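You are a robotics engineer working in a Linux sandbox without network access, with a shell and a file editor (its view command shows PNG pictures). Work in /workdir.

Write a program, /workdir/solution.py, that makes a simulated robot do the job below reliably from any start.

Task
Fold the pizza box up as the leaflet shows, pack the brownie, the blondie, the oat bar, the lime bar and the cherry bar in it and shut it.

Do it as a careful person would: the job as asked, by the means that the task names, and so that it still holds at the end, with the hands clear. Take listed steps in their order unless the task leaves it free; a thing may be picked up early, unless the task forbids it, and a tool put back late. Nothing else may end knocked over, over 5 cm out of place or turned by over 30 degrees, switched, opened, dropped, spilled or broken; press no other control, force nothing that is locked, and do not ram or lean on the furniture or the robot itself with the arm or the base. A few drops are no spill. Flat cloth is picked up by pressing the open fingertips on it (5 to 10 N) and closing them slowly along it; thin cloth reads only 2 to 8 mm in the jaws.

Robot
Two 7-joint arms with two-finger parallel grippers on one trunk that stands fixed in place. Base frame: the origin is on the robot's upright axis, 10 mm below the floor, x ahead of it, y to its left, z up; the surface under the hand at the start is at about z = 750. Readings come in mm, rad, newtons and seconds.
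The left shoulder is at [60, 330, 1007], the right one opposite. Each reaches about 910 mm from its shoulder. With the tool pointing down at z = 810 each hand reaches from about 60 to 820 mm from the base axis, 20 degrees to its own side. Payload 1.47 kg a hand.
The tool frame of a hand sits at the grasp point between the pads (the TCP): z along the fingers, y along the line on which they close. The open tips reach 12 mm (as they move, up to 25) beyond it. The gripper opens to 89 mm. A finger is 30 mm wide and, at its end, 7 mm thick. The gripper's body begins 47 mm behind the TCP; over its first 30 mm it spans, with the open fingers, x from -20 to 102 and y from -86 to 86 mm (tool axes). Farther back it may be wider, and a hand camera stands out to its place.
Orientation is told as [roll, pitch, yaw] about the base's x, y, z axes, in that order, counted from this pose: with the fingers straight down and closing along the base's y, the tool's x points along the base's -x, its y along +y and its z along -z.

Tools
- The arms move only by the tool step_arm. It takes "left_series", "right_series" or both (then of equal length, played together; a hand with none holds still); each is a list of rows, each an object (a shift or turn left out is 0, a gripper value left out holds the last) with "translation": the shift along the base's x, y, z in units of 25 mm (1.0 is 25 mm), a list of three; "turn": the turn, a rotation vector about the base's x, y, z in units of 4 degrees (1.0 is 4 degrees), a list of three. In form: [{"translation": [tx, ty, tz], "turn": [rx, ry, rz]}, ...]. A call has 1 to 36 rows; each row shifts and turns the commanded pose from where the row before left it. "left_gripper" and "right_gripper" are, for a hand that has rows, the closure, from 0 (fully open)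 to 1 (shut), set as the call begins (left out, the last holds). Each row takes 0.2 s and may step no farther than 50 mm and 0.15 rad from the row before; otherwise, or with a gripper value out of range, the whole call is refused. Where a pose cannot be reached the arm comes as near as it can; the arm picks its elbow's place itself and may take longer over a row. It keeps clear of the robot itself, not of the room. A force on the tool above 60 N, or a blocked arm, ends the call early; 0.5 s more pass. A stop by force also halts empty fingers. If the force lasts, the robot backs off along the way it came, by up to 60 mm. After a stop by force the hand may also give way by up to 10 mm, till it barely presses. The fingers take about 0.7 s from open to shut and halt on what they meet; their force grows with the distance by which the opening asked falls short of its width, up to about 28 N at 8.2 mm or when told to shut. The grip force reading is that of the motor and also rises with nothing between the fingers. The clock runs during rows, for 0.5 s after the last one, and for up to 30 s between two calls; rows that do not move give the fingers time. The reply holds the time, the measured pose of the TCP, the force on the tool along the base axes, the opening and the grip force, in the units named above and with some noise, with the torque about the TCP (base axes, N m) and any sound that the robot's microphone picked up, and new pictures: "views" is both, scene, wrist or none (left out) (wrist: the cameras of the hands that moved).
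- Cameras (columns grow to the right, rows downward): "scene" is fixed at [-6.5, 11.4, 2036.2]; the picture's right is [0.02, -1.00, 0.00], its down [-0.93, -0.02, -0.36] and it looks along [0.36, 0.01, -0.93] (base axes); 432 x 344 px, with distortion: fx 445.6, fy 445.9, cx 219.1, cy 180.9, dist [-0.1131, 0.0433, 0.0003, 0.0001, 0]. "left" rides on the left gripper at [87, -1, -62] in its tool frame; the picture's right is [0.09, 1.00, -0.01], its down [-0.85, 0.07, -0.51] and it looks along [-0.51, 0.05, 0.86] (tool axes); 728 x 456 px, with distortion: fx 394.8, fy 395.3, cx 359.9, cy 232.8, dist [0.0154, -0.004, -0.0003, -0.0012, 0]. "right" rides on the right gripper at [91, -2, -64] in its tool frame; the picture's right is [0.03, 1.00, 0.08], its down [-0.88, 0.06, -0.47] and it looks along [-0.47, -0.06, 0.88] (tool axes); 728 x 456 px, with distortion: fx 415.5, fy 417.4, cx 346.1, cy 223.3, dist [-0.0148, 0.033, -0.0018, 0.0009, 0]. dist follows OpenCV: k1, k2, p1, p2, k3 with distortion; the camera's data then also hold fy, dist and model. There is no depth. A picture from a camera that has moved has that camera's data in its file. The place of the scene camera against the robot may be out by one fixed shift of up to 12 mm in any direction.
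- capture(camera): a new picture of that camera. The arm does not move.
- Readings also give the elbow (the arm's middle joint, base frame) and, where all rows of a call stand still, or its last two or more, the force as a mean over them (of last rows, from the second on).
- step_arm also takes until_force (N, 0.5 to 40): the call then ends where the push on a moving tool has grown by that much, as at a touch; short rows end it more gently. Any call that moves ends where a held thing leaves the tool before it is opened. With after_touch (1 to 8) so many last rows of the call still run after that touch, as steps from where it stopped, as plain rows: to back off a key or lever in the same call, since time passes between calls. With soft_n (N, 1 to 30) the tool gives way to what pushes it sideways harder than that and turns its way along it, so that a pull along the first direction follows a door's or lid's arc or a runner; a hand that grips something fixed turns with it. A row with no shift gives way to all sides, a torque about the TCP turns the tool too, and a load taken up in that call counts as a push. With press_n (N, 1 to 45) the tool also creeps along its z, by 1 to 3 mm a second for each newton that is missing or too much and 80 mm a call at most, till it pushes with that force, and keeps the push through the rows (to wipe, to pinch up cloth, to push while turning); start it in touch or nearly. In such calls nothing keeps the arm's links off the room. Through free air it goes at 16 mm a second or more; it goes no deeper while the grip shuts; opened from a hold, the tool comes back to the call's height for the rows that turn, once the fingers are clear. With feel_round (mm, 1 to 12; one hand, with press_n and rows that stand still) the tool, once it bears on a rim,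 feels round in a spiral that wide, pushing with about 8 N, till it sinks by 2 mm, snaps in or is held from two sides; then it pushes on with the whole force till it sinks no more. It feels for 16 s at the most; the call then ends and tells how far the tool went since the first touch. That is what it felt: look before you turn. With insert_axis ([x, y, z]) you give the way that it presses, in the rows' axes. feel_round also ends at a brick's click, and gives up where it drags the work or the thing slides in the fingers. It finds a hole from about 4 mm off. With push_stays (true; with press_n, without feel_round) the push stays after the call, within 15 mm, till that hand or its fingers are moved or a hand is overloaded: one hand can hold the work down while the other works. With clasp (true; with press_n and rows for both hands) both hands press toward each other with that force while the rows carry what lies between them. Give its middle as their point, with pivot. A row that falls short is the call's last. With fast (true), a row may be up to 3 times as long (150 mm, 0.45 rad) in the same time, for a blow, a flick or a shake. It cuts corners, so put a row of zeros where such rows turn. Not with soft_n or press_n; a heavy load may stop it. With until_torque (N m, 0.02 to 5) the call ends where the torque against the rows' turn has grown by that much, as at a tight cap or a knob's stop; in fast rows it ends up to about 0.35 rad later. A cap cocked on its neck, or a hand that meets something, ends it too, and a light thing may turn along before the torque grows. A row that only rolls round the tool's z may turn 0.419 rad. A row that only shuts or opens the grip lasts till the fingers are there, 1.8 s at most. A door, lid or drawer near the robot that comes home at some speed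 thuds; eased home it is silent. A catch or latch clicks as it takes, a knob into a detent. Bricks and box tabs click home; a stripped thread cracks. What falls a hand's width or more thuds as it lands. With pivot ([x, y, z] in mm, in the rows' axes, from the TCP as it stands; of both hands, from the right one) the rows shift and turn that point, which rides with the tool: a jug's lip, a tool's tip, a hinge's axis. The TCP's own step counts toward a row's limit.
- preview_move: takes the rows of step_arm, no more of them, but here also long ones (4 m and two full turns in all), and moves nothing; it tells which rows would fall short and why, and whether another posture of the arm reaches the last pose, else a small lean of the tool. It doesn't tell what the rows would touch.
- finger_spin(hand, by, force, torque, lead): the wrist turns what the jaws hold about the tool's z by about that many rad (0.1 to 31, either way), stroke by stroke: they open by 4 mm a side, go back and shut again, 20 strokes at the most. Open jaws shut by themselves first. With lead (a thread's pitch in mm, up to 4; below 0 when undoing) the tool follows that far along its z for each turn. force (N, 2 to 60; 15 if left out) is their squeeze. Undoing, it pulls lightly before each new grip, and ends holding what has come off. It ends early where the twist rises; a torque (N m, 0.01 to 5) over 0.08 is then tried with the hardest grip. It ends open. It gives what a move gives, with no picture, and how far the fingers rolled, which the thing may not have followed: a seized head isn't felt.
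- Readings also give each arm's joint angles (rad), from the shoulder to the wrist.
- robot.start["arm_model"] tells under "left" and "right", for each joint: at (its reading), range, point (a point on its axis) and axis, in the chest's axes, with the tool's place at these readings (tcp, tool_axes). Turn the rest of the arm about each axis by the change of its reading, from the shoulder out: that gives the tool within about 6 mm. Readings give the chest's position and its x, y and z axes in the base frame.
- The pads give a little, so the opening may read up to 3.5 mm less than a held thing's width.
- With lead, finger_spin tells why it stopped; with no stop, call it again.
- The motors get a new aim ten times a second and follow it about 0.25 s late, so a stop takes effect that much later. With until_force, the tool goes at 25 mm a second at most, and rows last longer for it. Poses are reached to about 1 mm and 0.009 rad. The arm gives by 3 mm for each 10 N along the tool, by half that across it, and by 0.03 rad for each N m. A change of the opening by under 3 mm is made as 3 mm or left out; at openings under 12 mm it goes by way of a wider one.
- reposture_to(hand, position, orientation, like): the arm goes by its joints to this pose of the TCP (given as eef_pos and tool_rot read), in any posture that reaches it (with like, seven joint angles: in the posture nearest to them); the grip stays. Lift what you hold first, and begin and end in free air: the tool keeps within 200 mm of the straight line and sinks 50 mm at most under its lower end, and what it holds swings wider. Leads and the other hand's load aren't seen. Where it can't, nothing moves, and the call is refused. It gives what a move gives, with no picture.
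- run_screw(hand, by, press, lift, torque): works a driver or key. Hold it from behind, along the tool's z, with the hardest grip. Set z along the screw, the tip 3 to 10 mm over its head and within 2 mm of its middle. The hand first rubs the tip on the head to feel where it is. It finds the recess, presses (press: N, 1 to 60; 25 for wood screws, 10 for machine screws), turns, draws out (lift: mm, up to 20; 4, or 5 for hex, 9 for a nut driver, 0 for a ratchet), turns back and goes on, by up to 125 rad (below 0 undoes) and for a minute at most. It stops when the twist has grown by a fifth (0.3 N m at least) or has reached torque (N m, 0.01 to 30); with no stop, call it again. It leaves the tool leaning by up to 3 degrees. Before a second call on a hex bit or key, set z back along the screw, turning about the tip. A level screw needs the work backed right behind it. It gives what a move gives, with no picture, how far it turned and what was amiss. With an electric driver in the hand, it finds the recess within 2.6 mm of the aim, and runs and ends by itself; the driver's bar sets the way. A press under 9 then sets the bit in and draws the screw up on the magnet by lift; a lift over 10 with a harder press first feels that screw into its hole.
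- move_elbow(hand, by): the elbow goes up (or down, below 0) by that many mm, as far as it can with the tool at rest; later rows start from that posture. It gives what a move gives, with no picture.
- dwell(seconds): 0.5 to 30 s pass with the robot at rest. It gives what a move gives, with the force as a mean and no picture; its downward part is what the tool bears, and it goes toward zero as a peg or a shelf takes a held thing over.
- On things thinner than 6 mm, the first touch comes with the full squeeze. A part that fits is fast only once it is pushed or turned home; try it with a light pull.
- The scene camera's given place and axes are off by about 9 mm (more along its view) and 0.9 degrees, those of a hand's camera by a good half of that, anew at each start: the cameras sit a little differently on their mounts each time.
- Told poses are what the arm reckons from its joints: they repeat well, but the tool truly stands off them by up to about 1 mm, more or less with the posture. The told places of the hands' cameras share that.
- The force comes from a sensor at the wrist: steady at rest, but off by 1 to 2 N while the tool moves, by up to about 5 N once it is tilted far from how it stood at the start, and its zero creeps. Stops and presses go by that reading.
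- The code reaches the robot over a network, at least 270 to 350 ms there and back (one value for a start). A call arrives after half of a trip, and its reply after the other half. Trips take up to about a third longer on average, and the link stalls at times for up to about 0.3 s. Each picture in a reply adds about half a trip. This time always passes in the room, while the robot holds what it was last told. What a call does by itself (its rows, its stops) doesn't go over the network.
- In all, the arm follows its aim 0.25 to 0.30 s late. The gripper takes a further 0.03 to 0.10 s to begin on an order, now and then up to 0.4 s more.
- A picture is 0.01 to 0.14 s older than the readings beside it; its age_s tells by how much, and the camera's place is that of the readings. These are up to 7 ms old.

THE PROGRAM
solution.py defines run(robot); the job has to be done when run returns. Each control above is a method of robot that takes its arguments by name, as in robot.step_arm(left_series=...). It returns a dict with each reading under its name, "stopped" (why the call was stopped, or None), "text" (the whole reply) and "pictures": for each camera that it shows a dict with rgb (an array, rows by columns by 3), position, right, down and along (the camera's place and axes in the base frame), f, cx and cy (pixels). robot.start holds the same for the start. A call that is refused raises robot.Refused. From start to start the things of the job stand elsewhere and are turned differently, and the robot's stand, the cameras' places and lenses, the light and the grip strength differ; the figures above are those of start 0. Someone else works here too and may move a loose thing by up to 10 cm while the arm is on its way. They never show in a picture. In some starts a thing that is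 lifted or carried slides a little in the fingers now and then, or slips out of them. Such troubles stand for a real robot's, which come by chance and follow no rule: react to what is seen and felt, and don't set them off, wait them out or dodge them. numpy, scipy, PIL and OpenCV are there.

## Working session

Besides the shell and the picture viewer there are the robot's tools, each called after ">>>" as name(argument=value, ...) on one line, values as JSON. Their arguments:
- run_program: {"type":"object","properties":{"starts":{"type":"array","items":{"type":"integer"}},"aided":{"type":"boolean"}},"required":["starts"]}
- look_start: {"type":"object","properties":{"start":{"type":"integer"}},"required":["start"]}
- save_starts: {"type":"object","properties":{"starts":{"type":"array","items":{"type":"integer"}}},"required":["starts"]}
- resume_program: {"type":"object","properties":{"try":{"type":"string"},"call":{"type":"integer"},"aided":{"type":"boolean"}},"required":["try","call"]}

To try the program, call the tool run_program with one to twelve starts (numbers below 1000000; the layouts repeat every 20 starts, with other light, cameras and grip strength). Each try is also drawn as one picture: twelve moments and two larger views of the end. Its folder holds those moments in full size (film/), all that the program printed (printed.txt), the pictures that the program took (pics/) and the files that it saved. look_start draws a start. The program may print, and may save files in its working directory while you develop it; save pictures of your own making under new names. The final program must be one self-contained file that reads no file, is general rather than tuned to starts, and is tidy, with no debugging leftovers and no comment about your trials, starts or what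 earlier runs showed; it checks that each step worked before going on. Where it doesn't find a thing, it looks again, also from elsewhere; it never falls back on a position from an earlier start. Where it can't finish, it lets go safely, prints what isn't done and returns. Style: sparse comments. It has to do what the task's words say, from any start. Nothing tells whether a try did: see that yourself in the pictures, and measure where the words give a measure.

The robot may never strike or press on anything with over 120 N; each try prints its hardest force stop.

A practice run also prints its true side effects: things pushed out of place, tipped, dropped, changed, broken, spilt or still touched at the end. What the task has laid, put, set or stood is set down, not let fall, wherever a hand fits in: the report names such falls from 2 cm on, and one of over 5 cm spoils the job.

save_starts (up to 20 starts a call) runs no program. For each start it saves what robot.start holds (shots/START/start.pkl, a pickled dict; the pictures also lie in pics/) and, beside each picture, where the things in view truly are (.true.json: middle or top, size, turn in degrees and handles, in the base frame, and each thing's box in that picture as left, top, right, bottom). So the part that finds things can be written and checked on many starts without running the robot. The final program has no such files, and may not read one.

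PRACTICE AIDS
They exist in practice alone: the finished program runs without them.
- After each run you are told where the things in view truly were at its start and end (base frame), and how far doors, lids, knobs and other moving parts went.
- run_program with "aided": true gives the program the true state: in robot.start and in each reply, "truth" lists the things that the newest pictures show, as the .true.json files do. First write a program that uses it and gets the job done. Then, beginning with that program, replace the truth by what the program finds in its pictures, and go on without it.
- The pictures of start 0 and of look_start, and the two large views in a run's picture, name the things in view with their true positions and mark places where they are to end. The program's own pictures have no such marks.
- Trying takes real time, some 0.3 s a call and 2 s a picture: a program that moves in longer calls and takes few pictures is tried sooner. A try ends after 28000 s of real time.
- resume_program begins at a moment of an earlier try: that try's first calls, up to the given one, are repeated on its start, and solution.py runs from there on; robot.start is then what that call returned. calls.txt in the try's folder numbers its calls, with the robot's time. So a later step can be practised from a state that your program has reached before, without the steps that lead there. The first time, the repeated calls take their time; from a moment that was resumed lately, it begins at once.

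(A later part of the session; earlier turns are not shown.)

View /workdir/runs/128_start120/film.png

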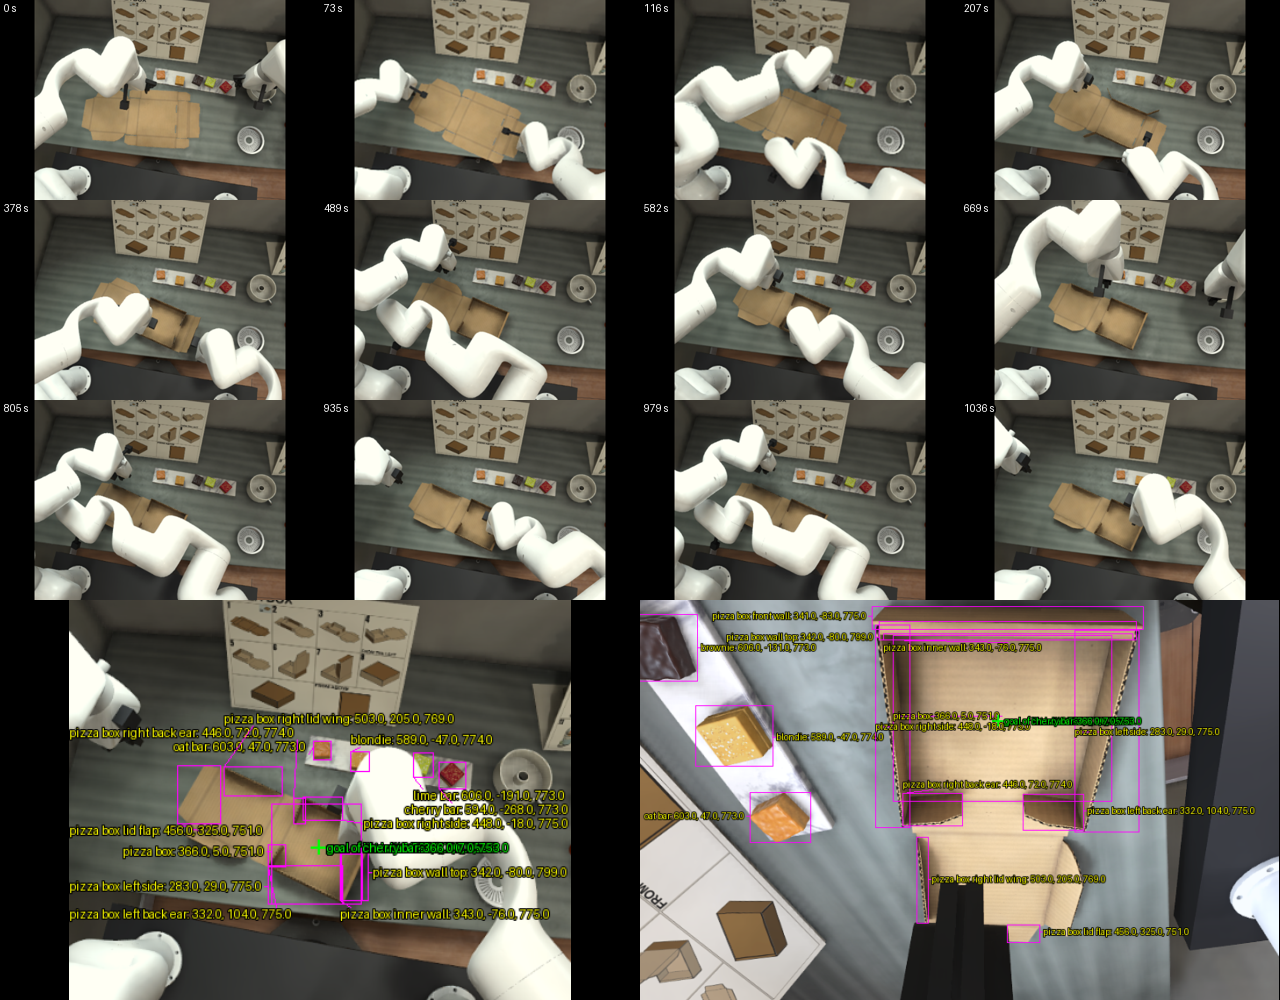

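```bash
cd /workdir && cat runs/128_start120/printed.txt && ls runs/128_start120 && ls runs/128_start120/pics | wc -l
```

```text
crease the wings: the near wing stands at 7 degrees
fold the back wall up: the lid lies too flat to get under it
fold the back wall up: the lid lies too flat to get under it
fold the back wall up: the lid lies too flat to get under it
fold the back wall up: the lid lies too flat to get under it
fold the back wall up: the lid lies too flat to get under it
Not done: fold the back wall up, fold the flap in, fold the wings in, pack bar 1, pack bar 2, pack bar 3, pack bar 4, pack bar 5, shut the lid
calls.txt
film
film.png
pics
printed.txt
solution.py
270
```

```bash
cd /workdir && wc -l dev/{core,model,view,see,bars,spot,scene,fold,pack,main}.py && cat dev/fold.py
```

```text
  216 dev/core.py
   85 dev/model.py
  141 dev/view.py
  134 dev/see.py
  122 dev/bars.py
   58 dev/spot.py
  133 dev/scene.py
  574 dev/fold.py
  198 dev/pack.py
   31 dev/main.py
 1692 total


SIDES = (('near', -1), ('far', 1))
CREASED, UPRIGHT = 8, 80
ROLL_X = -50


def both_of(part):
    return [f'{at} {part}' for at, _ in SIDES]


def on_lid(back, fold, along, depth):
    """y and z of a point so far along the lid and inward from it, at these angles of the back wall and the lid."""
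    c, s = cosd(back + fold), sind(back + fold)
    return vec(FLOOR_Y, CARD / 2) + (LID_Y - FLOOR_Y) * vec(cosd(back), sind(back)) + along * vec(c, s) + depth * vec(-s, c)


class Finger:
    """Poses for a shut hand that works with its fingers' narrow side, on a line out from a hinge of the box."""

    def __init__(self, job, hand, hinge, out, yaw, length=0.0, aside=(0, 0)):
        self.job, self.hand, self.length, self.yaw = job, hand, length, yaw
        self.hinge, self.out, self.aside = vec(*hinge), vec(*out), vec(*aside)

    def at(self, distance, z, lean=0.0, push=(0, 0)):
        """The tip's inner edge so far out from the hinge; push is the force inward and downward."""
        box = self.job.box
        pose = box.pose((*(self.hinge + self.out * distance), z), self.yaw, self.out * lean + self.aside, -15 * self.out)
        give = self.give(push)
        return pose - give * 34 / max(34, np.linalg.norm(give[:3]))

    def give(self, push):
        return self.job.arms.give(self.hand, self.job.box.axes @ vec(*self.out * push[0], push[1]))

    def beside(self, z):
        return self.at(self.length + 5, z)

    def on_edge(self, angle, force, down=0.0, lean=2.0):
        """Presses the panel's cut edge toward the hinge, so that friction carries it up to this angle."""
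        c, s, lift = cosd(angle), sind(angle), 5 * min(1, angle / 9)
        return self.at(self.length * c + 1.5 * s, 1.5 + self.length * s - 1.5 * c, -min(2 + angle, lean),
                       (force * c + lift * s, force * s - lift * c + down))

    def on_face(self, angle, down=0.0):
        """Pushes the raised panel from outside."""
        c, s, radius = cosd(angle), sind(angle), self.length - 9.5
        if angle >= 90:
            return self.at(radius * c, 1.5 + radius * s, min((angle - 90) / 5, 8), (0, down))
        below, lean, push = (np.interp(angle, (12, 30, 50, 80), v) for v in ((8, 9, 12, 12), (2, 8, 6, 0), (15, 11, 5, 4)))
        return self.at(self.length * c + 1.5 * s, np.clip(self.length * s - below, 1.8, radius), lean, (push, 0))

    def sweep(self, start, end):
        return [self.on_face(t) for t in (12, 20, 30, 40, 50, 60, *range(75, 180, 15)) if start <= t <= end]

    def push(self):
        """The force with which the hand pushes inward and downward."""
        force = self.job.arms.force(self.hand) @ self.job.box.axes
        return vec(force[:2] @ self.out, force[2])


class Folding(Scene):
    top_is_creased = False

    def across(self, x, y, length=0.0):
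        return Finger(self, self.front, (-x, y), (-1, 0), 0, length), Finger(self, self.rear, (x, y), (1, 0), 180, length)

    def from_front(self, y, length=0.0, x=0.0):
        return Finger(self, self.front, (x, y), (0, -1), -270, length)

    def from_inside(self):
        return Finger(self, self.front, (ROLL_X, 0), (0, 1), -270)

    def from_rear(self, y, length=0.0, x=0.0):
        return Finger(self, self.rear, (x, y), (0, 1), 270, length)

    def together(self, fingers, poses, **options):
        paths = {finger.hand: poses(finger) for finger in fingers}
        return self.arms.both(*[dict(zip(paths, station)) for station in zip(*paths.values())], **options)

    def hover(self, fingers, *names, z=90):
        self.approach(lambda: {finger.hand: finger.beside(z) for finger in fingers}, *names)

    def inspect(self, *names):
        return self.approach(lambda: self.stations((0, -110, 130, -270), (0, 130, 130, 270)), *names)

    def lower(self, *fingers):
        """Brings the fingertips down beside the panels' edges."""
        self.together(fingers, lambda finger: [finger.beside(70), finger.beside(42)], step=20)
        self.together(fingers, lambda finger: [finger.beside(7)], until_force=6)
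        self.arms.settle(*[finger.hand for finger in fingers])

    def press(self, finger, force, lean=10):
        z = CARD + 30 * sind(lean)
        self.arms.move(finger.hand, finger.at(0, 90, lean), finger.at(0, 60, lean))
        self.arms.move(finger.hand, finger.at(0, z + 7, lean), step=12)
        self.arms.move(finger.hand, finger.at(0, z, lean, (0, 0.7 * force)), step=5)
        self.arms.bear(finger.hand, force)
        self.pin(finger.hand)

    def pin(self, hand):
        self.anchor = hand, self.box.local(self.arms.tip(hand))

    def follow(self):
        """Shifts the box's frame by as much as the finger that holds it down has been pushed aside."""
        hand, spot = self.anchor
        self.box.origin[:2] += (self.arms.tip(hand) - self.box.world(spot))[:2]

    def pry(self, panels, angle, force, holder=None):
        """Lifts flat panels by their edges and eases them back to where they rest, high enough for a finger to get under."""
        def station(t, share, down=0):
            poses = {panel.hand: panel.on_edge(t, share * force, down, lean) - share * sag[panel.hand] for panel in panels}
            return {**poses, holder.hand: rest - holder.give((share * force / 2, 0))} if holder else poses

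        a, sag = self.arms, dict.fromkeys(HANDS, 0)
        self.together(panels, lambda panel: [panel.at(panel.length + 4, -1, -2), panel.on_edge(0, 0, 3), panel.on_edge(0, 5, 3)], step=4)
        rest, top, lean = (a.aim[holder.hand], 0.9, 2) if holder else (None, 27 / force, 7)
        a.both(station(0, 1, 3), step=4)
        sag = {h: (a.measured(h) - a.aim[h] - a.give(h, a.force(h))) * (0, 0, 1, 0, 0, 0) for h in HANDS}
        self.note('loaded %s' % vec(sag[self.front][2], sag[self.rear][2]))
        a.both(*[station(t, np.interp(t, (12, 30), (1, top))) for t in [*np.linspace(0, angle, 17), angle, angle]],
               *[station(k * angle, top * np.interp(k, (0.45, 0.8), (0.45, 1))) for k in np.linspace(1, 0.45, 8)],
               station(0.42 * angle, 0), step=10)
        self.note('pry')
        self.together(panels, lambda panel: [panel.beside(8)], step=4)
        if holder:
            self.follow()

    def crease(self, part, x, y, length, angle):
        """Squeezes two flat panels up against each other. One that is creased already is stood up to back the other."""
        names, pair = both_of(part), self.across(x, y, length)
        self.hover(pair, *[name for name in names if self.folds[name]])
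        creased = [panel for panel, name in zip(pair, names) if self.folds[name] > CREASED]
        if len(creased) == 2:
            return
        self.lower(*pair)
        for panel in creased:
            self.together(pair, lambda finger: [finger.at(length + 2, 0.5, -1)], step=3)
            self.arms.move(panel.hand, *panel.sweep(12, 90), step=3)
            panel.length = 2
        self.folds.update(dict.fromkeys(names, 5))
        self.pry(pair, angle, min(46, *(32 / np.linalg.norm(panel.give((1, 0))[:3]) for panel in pair)))
        self.lift(*HANDS)
        self.hover(pair, *names)
        self.expect(names, CREASED)

    def fold_over(self, panel, holder, most, force):
        """Folds a raised panel far over and lets the crease set, since it springs back nearly half way."""
        a = self.arms
        self.approach(lambda: {holder.hand: holder.at(0, 120, 10), panel.hand: panel.at(panel.length + 7, 120, 3)}, *self.springy)
        self.press(holder, 46)
        self.lower(panel)
        a.move(panel.hand, panel.at(panel.length + 6, 1.8, 2), *panel.sweep(12, 30), step=2)
        a.move(panel.hand, *panel.sweep(40, most - 5), panel.on_face(most, force), step=8)
        self.robot.dwell(seconds=3.5)
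        self.note('flat')
        a.move(panel.hand, *panel.sweep(60, most - 5)[::-1], panel.at(30, 75), step=15)
        self.lift(*HANDS, z=120)

    def lift(self, *hands, z=90):
        a = self.arms
        here = {hand: a.measured(hand) for hand in hands}
        a.both(here, {hand: here[hand] + vec(0, 0, max(0, z - self.box.local(a.tip(hand))[2]), 0, 0, 0) for hand in hands})
        a.settle(*hands)

    def stations(self, front, rear):
        return {self.front: self.box.pose(front[:3], front[3]), self.rear: self.box.pose(rear[:3], rear[3])}

    def regroup(self, front, rear):
        self.arms.park(self.stations(front, rear), 0)

    def glide(self, hold):
        """Moves the hands, in the poses that hold gives, along with the box to its goal."""
        start, frames, path = self.box, [], []
        for k in np.linspace(0, 1, int(apart(start, self.goal) / 20) + 2):
            self.box = Frame(*(start.origin + k * (self.goal.origin - start.origin)),
                             start.yaw + k * (self.goal.yaw - start.yaw), start.mirror)
            frames.append(self.box)
            path.append(hold())
        if self.arms.both(*path, touch=True, until_force=14):
            self.box = frames[np.argmin([np.linalg.norm(poses[self.front] - self.arms.aim[self.front]) for poses in path])]

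    def slide_by_ends(self):
        ends = (Finger(self, self.front, (0, -192), (0, -1), -90), Finger(self, self.rear, (0, 351.5), (0, 1), 90))
        self.regroup((0, -90, 170, -90), (0, 250, 170, 90))
        self.hover(ends)
        self.lower(*ends)
        self.together(ends, lambda end: [end.at(4, 0.4, -2), end.at(0, 0.4, -2, (5, 0))], step=3)
        self.glide(lambda: {end.hand: end.at(0, 0.4, -2, (5, 0)) for end in ends})
        self.together(ends, lambda end: [end.at(4, 1), end.at(5, 30)], step=8)
        self.hover(ends)

    def slide_by_wall(self):
        def hold(z=25):
            return {self.front: self.box.pose((-SIDE_X, -20, z), -270)}

        a = self.arms
        self.approach(lambda: {**hold(130), self.rear: self.box.pose((40, 170, 170), 270)})
        a.both(hold(62), openings={self.front: 30})
        a.both(hold(), until_force=5)
        a.grip(self.front, 0)
        self.glide(hold)
        a.grip(self.front, 30)
        a.both(hold(130))
        a.grip(self.front, 0)
        self.locate()

    def make_room(self):
        """Slides the box to where there is room to fold it, whenever it lies elsewhere."""
        for _ in range(3):
            if not self.goal or self.folds['back'] + self.folds['lid'] > 40 or apart(self.box, self.goal) < 14:
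                return
            if self.front_is_flat():
                self.slide_by_ends()
            else:
                self.slide_by_wall()
        if apart(self.box, self.goal) > 40:
            raise Failure('the box does not follow the fingers')

    def front_is_flat(self):
        return self.folds['front'] + self.folds['inner'] < 12

    def crease_sides(self, attempt):
        self.springy = both_of('side')
        self.regroup((-120, -110, 150, 0), (120, 170, 150, 180))
        self.crease('side', SIDE_X, 0, WALL, 46)

    def fold_sides(self, attempt):
        names, sides = both_of('side'), self.across(SIDE_X, 0, WALL)
        self.crease_sides(attempt)
        for (at, _), side, holder in zip(SIDES, sides, self.across(35, 0)[::-1]):
            self.fold_over(side, holder, 163, 27)
            self.folds.update({f'{at} side': 93, f'{at} front ear': -43, f'{at} back ear': -43})
        self.regroup((-130, -120, 130, -180), (60, 200, 130, 270))
        self.locate(*names)
        self.expect(names, UPRIGHT)
        self.folds.update(dict.fromkeys(names, 93))

    def turn_ear(self, hand, end, s):
        def pose(angle, z=9):
            normal = vec(s * cosd(angle), end * sind(angle))
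            p = vec(s * SIDE_X, end * EAR_Y) + 40 * vec(-s * sind(angle), end * cosd(angle))
            return self.box.pose((*(p + 16.5 * normal), z), end * np.clip(90 + s * (angle - 90), 12, 225))

        a = self.arms
        a.move(hand, pose(-70, 75))
        a.move(hand, pose(-70, 20), step=14)
        a.move(hand, pose(-50, 16), *[pose(t) for t in range(-30, 166, 15)], *[pose(172)] * 9)
        self.note('ear flat')
        a.move(hand, *[pose(t) for t in range(165, 74, -15)], pose(70, 75))

    def fold_ears(self, attempt):
        self.regroup((-130, -120, 130, -180), (60, 200, 130, 270))
        self.locate()
        for hand, holder, end, part in ((self.front, self.from_rear(65), -1, 'front ear'),
                                        (self.rear, self.from_front(-65), 1, 'back ear')):
            self.lift(hand)
            self.arms.move(hand, self.box.pose((-100, 170 * end, 90), 225 * end))
            self.press(holder, 40)
            for at, s in SIDES:
                self.turn_ear(hand, end, s)
                self.folds.update({f'{at} {part}': 95, f'{at} side': 87})
        self.lift(self.front)
        self.regroup((0, -110, 130, -270), (0, 130, 130, 270))
        views, F = self.inspect()[:2], self.box
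        for s, end in product((-1, 1), repeat=2):
            if contrast_across(views, F.world((48 * s, 79 * end, 45)), F.world((62 * s, 81 * end, 47)), 16 * F.axes[:, 1]) < 0.2:
                raise Failure('an ear is not folded in')

    def square_sides(self):
        for _, s in SIDES[::-1]:
            self.arms.move(self.front, *[self.box.pose((s * x, -60, z), -270, off=(-6 * s, 0)) for x, z in (
                (108, 75), (108, 34), (92, 34), (86, 34), (86, 34), (100, 34), (100, 75))], step=20)
        self.folds.update(dict.fromkeys(both_of('side'), 92))

    def crease_front(self, attempt):
        """Creases the front wall by swinging the inner wall up."""
        a, hand, self.springy = self.arms, self.front, ['front']
        inner, wall, holder = self.from_front(TOP_Y, 53), self.from_front(-FLOOR_Y), self.from_rear(35)
        self.regroup((0, -110, 130, -270), (0, 130, 130, 270))
        if self.folds['front'] < 25:
            self.press(holder, 48)
            self.square_sides()
            self.hover([inner], z=100)
            self.pin(holder.hand)
            if self.front_is_flat():
                self.lower(inner)
                self.pry([inner], 44, 21, holder)
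            arc = [wall.at(92 * cosd(t), 87 * sind(t), min(4 + t, 15)) for t in (4, 10, 16, 22, *range(30, 101, 10))]
            a.move(hand, wall.at(107, 5, 8), step=10)
            a.move(hand, *arc, *arc[-1:] * 8, step=10)
            self.note('raised')
            a.move(hand, *arc[:3:-1], step=15)
            self.lift(*HANDS, z=130)
            self.folds.update(front=44, top=2, inner=18)
        self.inspect('front')
        self.expect(['front'], 25)

    def stand_front(self, wall):
        """Stands the front wall up with a finger below its top, and feels where it stops."""
        a = self.arms
        a.move(wall.hand, wall.at(90, 35, 20), wall.at(75, 20, 22), wall.at(45, 20, 22), step=12)
        a.move(wall.hand, *[wall.at(42 * cosd(t) + sind(t), 43 * sind(t), min(22, 50 - t / 2), (4, 0)) for t in range(40, 91, 10)],
               wall.at(1, 43, 5, (11, 0)), step=6)
        self.note('raised')
        self.box.origin += self.box.axes[:, 1] * (self.box.local(a.tip(wall.hand))[1] + 106.8)
        self.pin(self.rear)
        a.move(wall.hand, wall.at(1, 43, 5, (4, 0)))
        self.follow()
        self.note('raised')

    def bend_top(self):
        """Draws the finger over the wall's top, whose spring keeps the wall upright; a creased top is lower and softer."""
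        a, hand, outside, inside = self.arms, self.front, self.from_front(0, x=ROLL_X), self.from_inside()
        if self.top_is_creased:
            a.move(hand, outside.at(94, 51, 20, (3, 0)), outside.at(90, 58, 22, (3, 0)), outside.at(76, 57.5, 20, (4, 4)), step=3)
            self.note('over')
            a.move(hand, outside.at(72, 54.5, 5, (4, 18)), inside.at(-86, 52, 0, (-5, 20)), step=3)
            self.note('over')
            a.move(hand, inside.at(-78, 49.5, 0, (-4, 14)), inside.at(-67, 43, 0, (-3, 8)), step=2)
        else:
            a.move(hand, outside.at(93, 63, 2), outside.at(88, 65, 0, (3, 2)), step=5)
            self.note('over')
            a.move(hand, outside.at(84, 64, 0, (9, 7)), outside.at(79.5, 61, 0, (7, 10)), outside.at(76, 56, 0, (3, 14)), step=2)
            self.note('over')
            self.top_is_creased = True
            a.move(hand, inside.at(-80, 55, 0, (-3, 8)), inside.at(-59, 54.5, 0, (0, 4)), inside.at(-65, 53, 0, (0, 5)), step=4)
            a.move(hand, inside.at(-66, 45, 0, (0, 6)), step=3)
        self.note('over')

    def tuck_inner_wall(self):
        """Takes the inner wall down to the floor and holds its foot over the slots."""
        a, hand, inside = self.arms, self.front, self.from_inside()
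        a.move(hand, *[inside.at(y, z, 0, (0, 6)) for y, z in ((-68, 37), (-69, 31), (-65, 21))], step=3)
        self.note('over')
        if inside.push()[1] > 28:
            raise Failure('the inner wall sticks on the ears')
        a.move(hand, inside.at(-62, 8, 0, (0, 3)), inside.at(-58, 3, -2, (0, 3)), step=3)
        self.note('low')
        gap, push = np.inf, [inside.at(-66, 3, -1, (6, 0)), inside.at(-69, 3.5, -1, (10, 0)), inside.at(-80, 4, -1)]
        for _ in range(16):
            if a.move(hand, *push, step=1.5, touch=True):
                a.bear(self.rear, 42)
            self.follow()
            before, gap = gap, self.box.local(a.tip(hand))[1] + 68.3
            self.note('home')
            if gap < -4 or gap < 3 and before - gap < 1:
                break
            push = [inside.at(gap - 85, 4, -1, (min(42, inside.push()[0] + 5), 0))]
        if abs(gap) > 4:
            raise Failure('the inner wall did not reach its slots')
        self.pin(hand)
        a.move(hand, inside.at(gap - 83.3, CARD, -1, (9, 35)), step=3)
        self.note('home')

    def lock_front(self, attempt):
        a = self.arms
        wall, holder = self.from_front(-FLOOR_Y, x=ROLL_X), self.from_rear(35, x=ROLL_X)
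        top = Finger(self, self.rear, (56, -111), (0, 1), 270, aside=(10, 0))
        self.approach(lambda: {self.front: wall.at(90, 120), self.rear: holder.at(0, 120)}, 'front')
        self.press(holder, 44)
        if self.top_is_creased and self.folds['front'] > 72:
            a.move(self.front, wall.at(-56, 120), wall.at(-56, 60), step=15)
        else:
            self.stand_front(wall)
            self.bend_top()
        self.tuck_inner_wall()
        self.lift(self.rear)
        self.follow()
        a.move(self.rear, top.at(130, 100, 18), top.at(0, 85, 18), step=20)
        a.settle(self.rear)
        a.move(self.rear, top.at(0, 63, 18), top.at(0, 61, 18, (0, 35)), step=3)
        self.note('latched')
        a.bear(self.rear, 45)
        self.note('latched')
        off = np.r_[self.box.axes @ (0, 7, 4), 0, 0, 0]
        a.move(self.front, a.measured(self.front), *[a.measured(self.front) + off] * 4, step=5)
        self.note('latched')
        a.move(self.rear, top.at(0, 63, 18), top.at(0, 85, 18), top.at(130, 120, 18), step=12)
        a.move(self.front, a.aim[self.front] + 2 * off)
        self.lift(self.front, z=120)
        self.folds.update(front=90, top=90, inner=90)
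        self.inspect('front')
        self.expect(['front'], 80)
        self.folds.update(front=90, top=90, inner=90)

    def lid_height(self):
        return on_lid(self.folds['back'], self.folds['lid'], 212, 0)[1]

    def lift_by_wing(self):
        """Lifts the lid by the end of a creased wing, so that a finger fits under it afterwards."""
        x = WING_X + 29.5 * cosd(min(self.folds['far wing'], 55))
        a, back = self.arms, Finger(self, self.rear, (x, FLOOR_Y), (0, 1), 270, 210, (4, 0))
        self.lower(back)
        a.move(self.rear, back.at(213, 1.5, 3), back.at(204, 2, 4), back.at(201, 6, 12), back.at(198, 11, 20),
               back.at(195, 17, 22), step=2)
        arc = self.hoist(back, 10, 20, 30, 41)
        a.move(self.rear, *arc, *arc[-1:] * 7, step=10)
        self.note('wing up')
        a.move(self.rear, *arc[::-1], back.at(230, 25, 22), back.at(280, 70, 10), step=15)
        self.folds.update(back=8)

    def hoist(self, back, *angles):
        """Poses that lift the lid from where the finger has met it; a tighter arc would bend the lid's own hinge."""
        reach = self.box.local(self.arms.tip(back.hand))[1] - FLOOR_Y - 14
        self.note('reach %.1f' % reach)
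        return [back.at(*(reach - t / 8) * vec(cosd(t), sind(t)), 22) for t in angles]

    def crease_wings(self, attempt):
        self.springy = ['back']
        self.regroup((-140, 40, 150, 0), (140, 280, 150, 180))
        self.crease('wing', WING_X, 240, 40, 42)
        if self.folds['far wing'] < 28:
            self.fold_over(self.across(WING_X, 240, 40)[1], self.across(32, 240)[0], 58, 0)
            self.folds['far wing'] = 29

    def raise_back(self, attempt):
        """Stands the back wall up, which creases it, and lays the lid open again."""
        a, back, holder = self.arms, self.from_rear(FLOOR_Y, 280), self.from_front(-30, x=25)
        flat = not attempt or self.lid_height() < 25
        if flat and attempt:
            self.crease_wings(attempt)
        self.regroup((-100, 0, 130, -90), (110, 320, 130, 270))
        self.approach(lambda: self.stations((25, -50, 90, -270), (108, 322, 90, 270)))
        self.press(holder, 42, 6)
        if flat:
            self.lift_by_wing()
        self.hover([back], 'back', z=120)
        if self.lid_height() < 20:
            raise Failure('the lid lies too flat to get under it')
        a.move(self.rear, back.at(280, 50, 22))
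        a.move(self.rear, back.at(275, 17, 22), back.at(249, 17, 22), step=6)
        arc = self.hoist(back, 8, 13, *range(20, 111, 10))
        a.move(self.rear, *arc[:2], step=6)
        a.move(self.rear, *arc[2:], step=15, swing=50)
        self.note('back')
        a.move(self.rear, *arc[:3:-1], back.at(280, 150, 10), back.at(280, 250), step=25, swing=50)
        self.folds = likeliest(self.look(), self.box, self.folds, 'back')
        self.note('rest %(back).0f %(lid).0f' % self.folds)
        risen = self.lid_height() > 105
        a.move(self.rear, back.at(140, 250))
        a.move(self.rear, *[back.at(215 * cosd(t) - 30, 7 + 215 * sind(t), 8) for t in (55, 45, 35, 25, 15, *[8] * 12)], step=20)
        self.note('lid down')
        a.move(self.rear, back.at(170, 130, 8), step=15)
        self.lift(self.front, z=110)
        self.folds.update(back=8, lid=2)
        if not risen:
            raise Failure('the back wall did not rise')

    def fold_flap(self, attempt):
        """Presses the lid down so that the flap lands on a leaning finger, which then folds it over."""
        a, flap, holder = self.arms, self.from_rear(FLAP_Y, 39), self.from_front(208)
        self.approach(lambda: {self.rear: flap.at(55, 130), self.front: holder.at(10, 130, 10)}, 'back')
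        a.move(self.rear, flap.at(60, 60, 22))
        a.move(self.rear, flap.at(50, 20, 22), flap.at(32, 13, 22), step=8)
        self.note('die')
        a.move(self.front, holder.at(5, 60, 10), holder.at(0, 20, 10), step=8)
        a.move(self.front, holder.at(0, 8.2, 10, (0, 34)), step=3)
        a.bear(self.front, 44)
        self.note('stamped')
        a.move(self.rear, *flap.sweep(30, 90), flap.on_face(98), step=8)
        self.robot.dwell(seconds=2)
        self.note('flap')
        a.move(self.rear, *flap.sweep(50, 90)[::-1], flap.at(35, 75), step=15)
        self.lift(self.rear, z=140)
        self.lift(self.front, z=140)
        self.folds.update(flap=54)
        self.regroup((-140, 100, 140, 0), (140, 280, 140, 180))
        self.hover(self.across(WING_X, 240, 40), 'back', 'flap', z=120)
        self.expect(['flap'], 25)

    def fold_wings(self, attempt):
        names, wings = both_of('wing'), self.across(WING_X, 240, 40)
        if attempt:
            self.regroup((-140, 100, 140, 0), (140, 280, 140, 180))
            self.hover(wings, 'back', z=120)
        for name, wing, holder in zip(names, wings, self.across(32, 240)[::-1]):
            self.fold_over(wing, holder, 170, 10)
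            self.folds[name] = 101
        self.regroup((-100, -20, 150, -90), (60, 200, 150, 240))
        self.inspect('back', *names)
        self.expect(names, UPRIGHT)
        self.folds.update(dict.fromkeys(names, 101))

    def nudge(self, finger):
        """Feels for the front wall, or pushes the box a little by it; its place is then known better than by sight."""
        a = self.arms
        a.move(finger.hand, finger.at(106, 58, 27), finger.at(102, 28, 27), step=15)
        free = finger.push()[0]
        for y in range(94, 85, -2):
            a.move(finger.hand, finger.at(y, 28, 27), step=3)
            if finger.push()[0] > free + 3:
                break
        self.box.origin += self.box.axes[:, 1] * (self.box.local(a.tip(finger.hand))[1] + 106.6)
        self.note('nudged')
        a.move(finger.hand, finger.at(104, 28, 27))

    def swing_lid(self):
        """One hand swings the lid over and stands on its hinge, the other tucks the flap in, whose spring keeps it shut."""
        a, lid, guide = self.arms, self.from_rear(0), self.from_front(0)

        def behind(back, fold, radius=156):
            lean = np.interp(back + fold, (90, 150), (22, 10))
            along = max(back + fold, 90 - lean)
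            return lid.at(*(on_lid(back, fold, radius + 18, -1.5) - 18 * vec(cosd(along), sind(along))), lean)

        def on_top(gape, radius, lean, force):
            return lid.at(*on_lid(90, 90 - gape, radius, -1.5), lean, (2, force))

        def rock(*gapes):
            a.move(self.rear, *[on_top(t, 22, t, 0) + shift for t in gapes])

        self.regroup((-100, -60, 200, -90), (130, 240, 200, 200))
        self.regroup((0, -110, 150, -270), (0, 360, 150, 270))
        self.approach(lambda: {self.front: guide.at(84, 110, 20), self.rear: lid.at(350, 120)}, 'lid')
        self.nudge(guide)
        a.move(self.front, guide.at(100, 66, 20), guide.at(85, 66, 20), guide.at(85, 60, 20), step=15)
        a.settle(self.front)
        a.move(self.front, guide.at(85, 54, 20, (0, 25)), step=4)
        a.move(self.rear, lid.at(350, 50, 22))
        a.move(self.rear, lid.at(335, 15, 22), lid.at(304, 15, 22), lid.at(298, 35, 22), step=6)
        self.note('under')
        a.move(self.rear, behind(22, 0), behind(30, 6), *[behind(b, 12) for b in (40, 50, 60, 70, 80, 89)], behind(90, 22),
               *[behind(90, t, 60 / sind(t)) for t in (25, 30, 40, 50)], step=15, swing=50)
        self.note('lid 50')
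        a.both({self.front: guide.at(86, 55, 30, (0, 7)), self.rear: on_top(32, 65, 10, 2)}, step=4)
        a.move(self.rear, on_top(28, 40, 17, 4), on_top(26, 22, 23, 7), on_top(23, 22, 23, 15), step=4)
        self.note('ridge')
        a.both({self.front: guide.at(104, 58, 28), self.rear: on_top(20, 22, 20, 30)}, step=7)
        if abs(self.box.local(a.tip(self.rear))[2] - 53) > 6:
            raise Failure('the finger missed the hinge of the lid')
        a.bear(self.rear, 40)
        self.note('ridge')
        self.nudge(guide)
        shift = a.aim[self.rear] - on_top(20, 22, 20, 0)
        for deeper in (0, 2.5, 5):
            a.move(self.front, guide.at(122, 58, 12), guide.at(120, 66, -6), step=12)
            a.move(self.front, guide.at(104, 67, -6), guide.at(92, 57, -4, (3, 0)), step=4)
            self.note('half')
            a.move(self.front, guide.at(79 - deeper, 54 + deeper / 2, 2 + 2 * deeper, (4, 0)), step=4)
            self.note('in')
            rock(18, 15, 12, 9, 6)
            self.note('gape 6')
            a.move(self.front, guide.at(100, 62, 2), guide.at(130, 90, 2), step=10)
            self.note('away')
            rock(3, 0, -3, -6)
            if self.box.local(a.tip(self.rear))[2] < 53.5:
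                break
            rock(0, 6, 12, 16, 20)
        else:
            raise Failure('the flap does not go in')
        self.robot.dwell(seconds=4)
        self.note('home')
        a.move(self.rear, on_top(-3, 22, -6, 10), on_top(0, 22, -6, 0), lid.at(70, 70), step=3)
        self.note('off')
        self.folds.update(back=88, lid=94)
        self.lift(self.rear, z=250)

    def lid_is_open(self):
        return self.folds['back'] + self.folds['lid'] < 165

    def shut_lid(self, attempt):
        a, self.springy = self.arms, ['lid']
        if self.lid_is_open():
            self.swing_lid()
        else:
            self.regroup((0, -110, 150, -270), (0, 200, 250, 270))
        a.move(self.front, *[self.box.pose((0, y, z), -270) for y, z in ((-130, 110), (-55, 110), (-55, 75))], step=20)
        touched = a.move(self.front, self.box.pose((0, -55, 38), -270), step=2, touch=True, until_force=4)
        height = self.box.local(a.tip(self.front))[2]
        self.note('pressed')
        self.lift(self.front, z=130)
        self.approach(lambda: self.stations((0, -150, 200, -270), (0, 200, 260, 270)), 'lid')
        if self.lid_is_open() or not touched or height > WALL + 6:
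            raise Failure('the lid is not flush with the walls')
```

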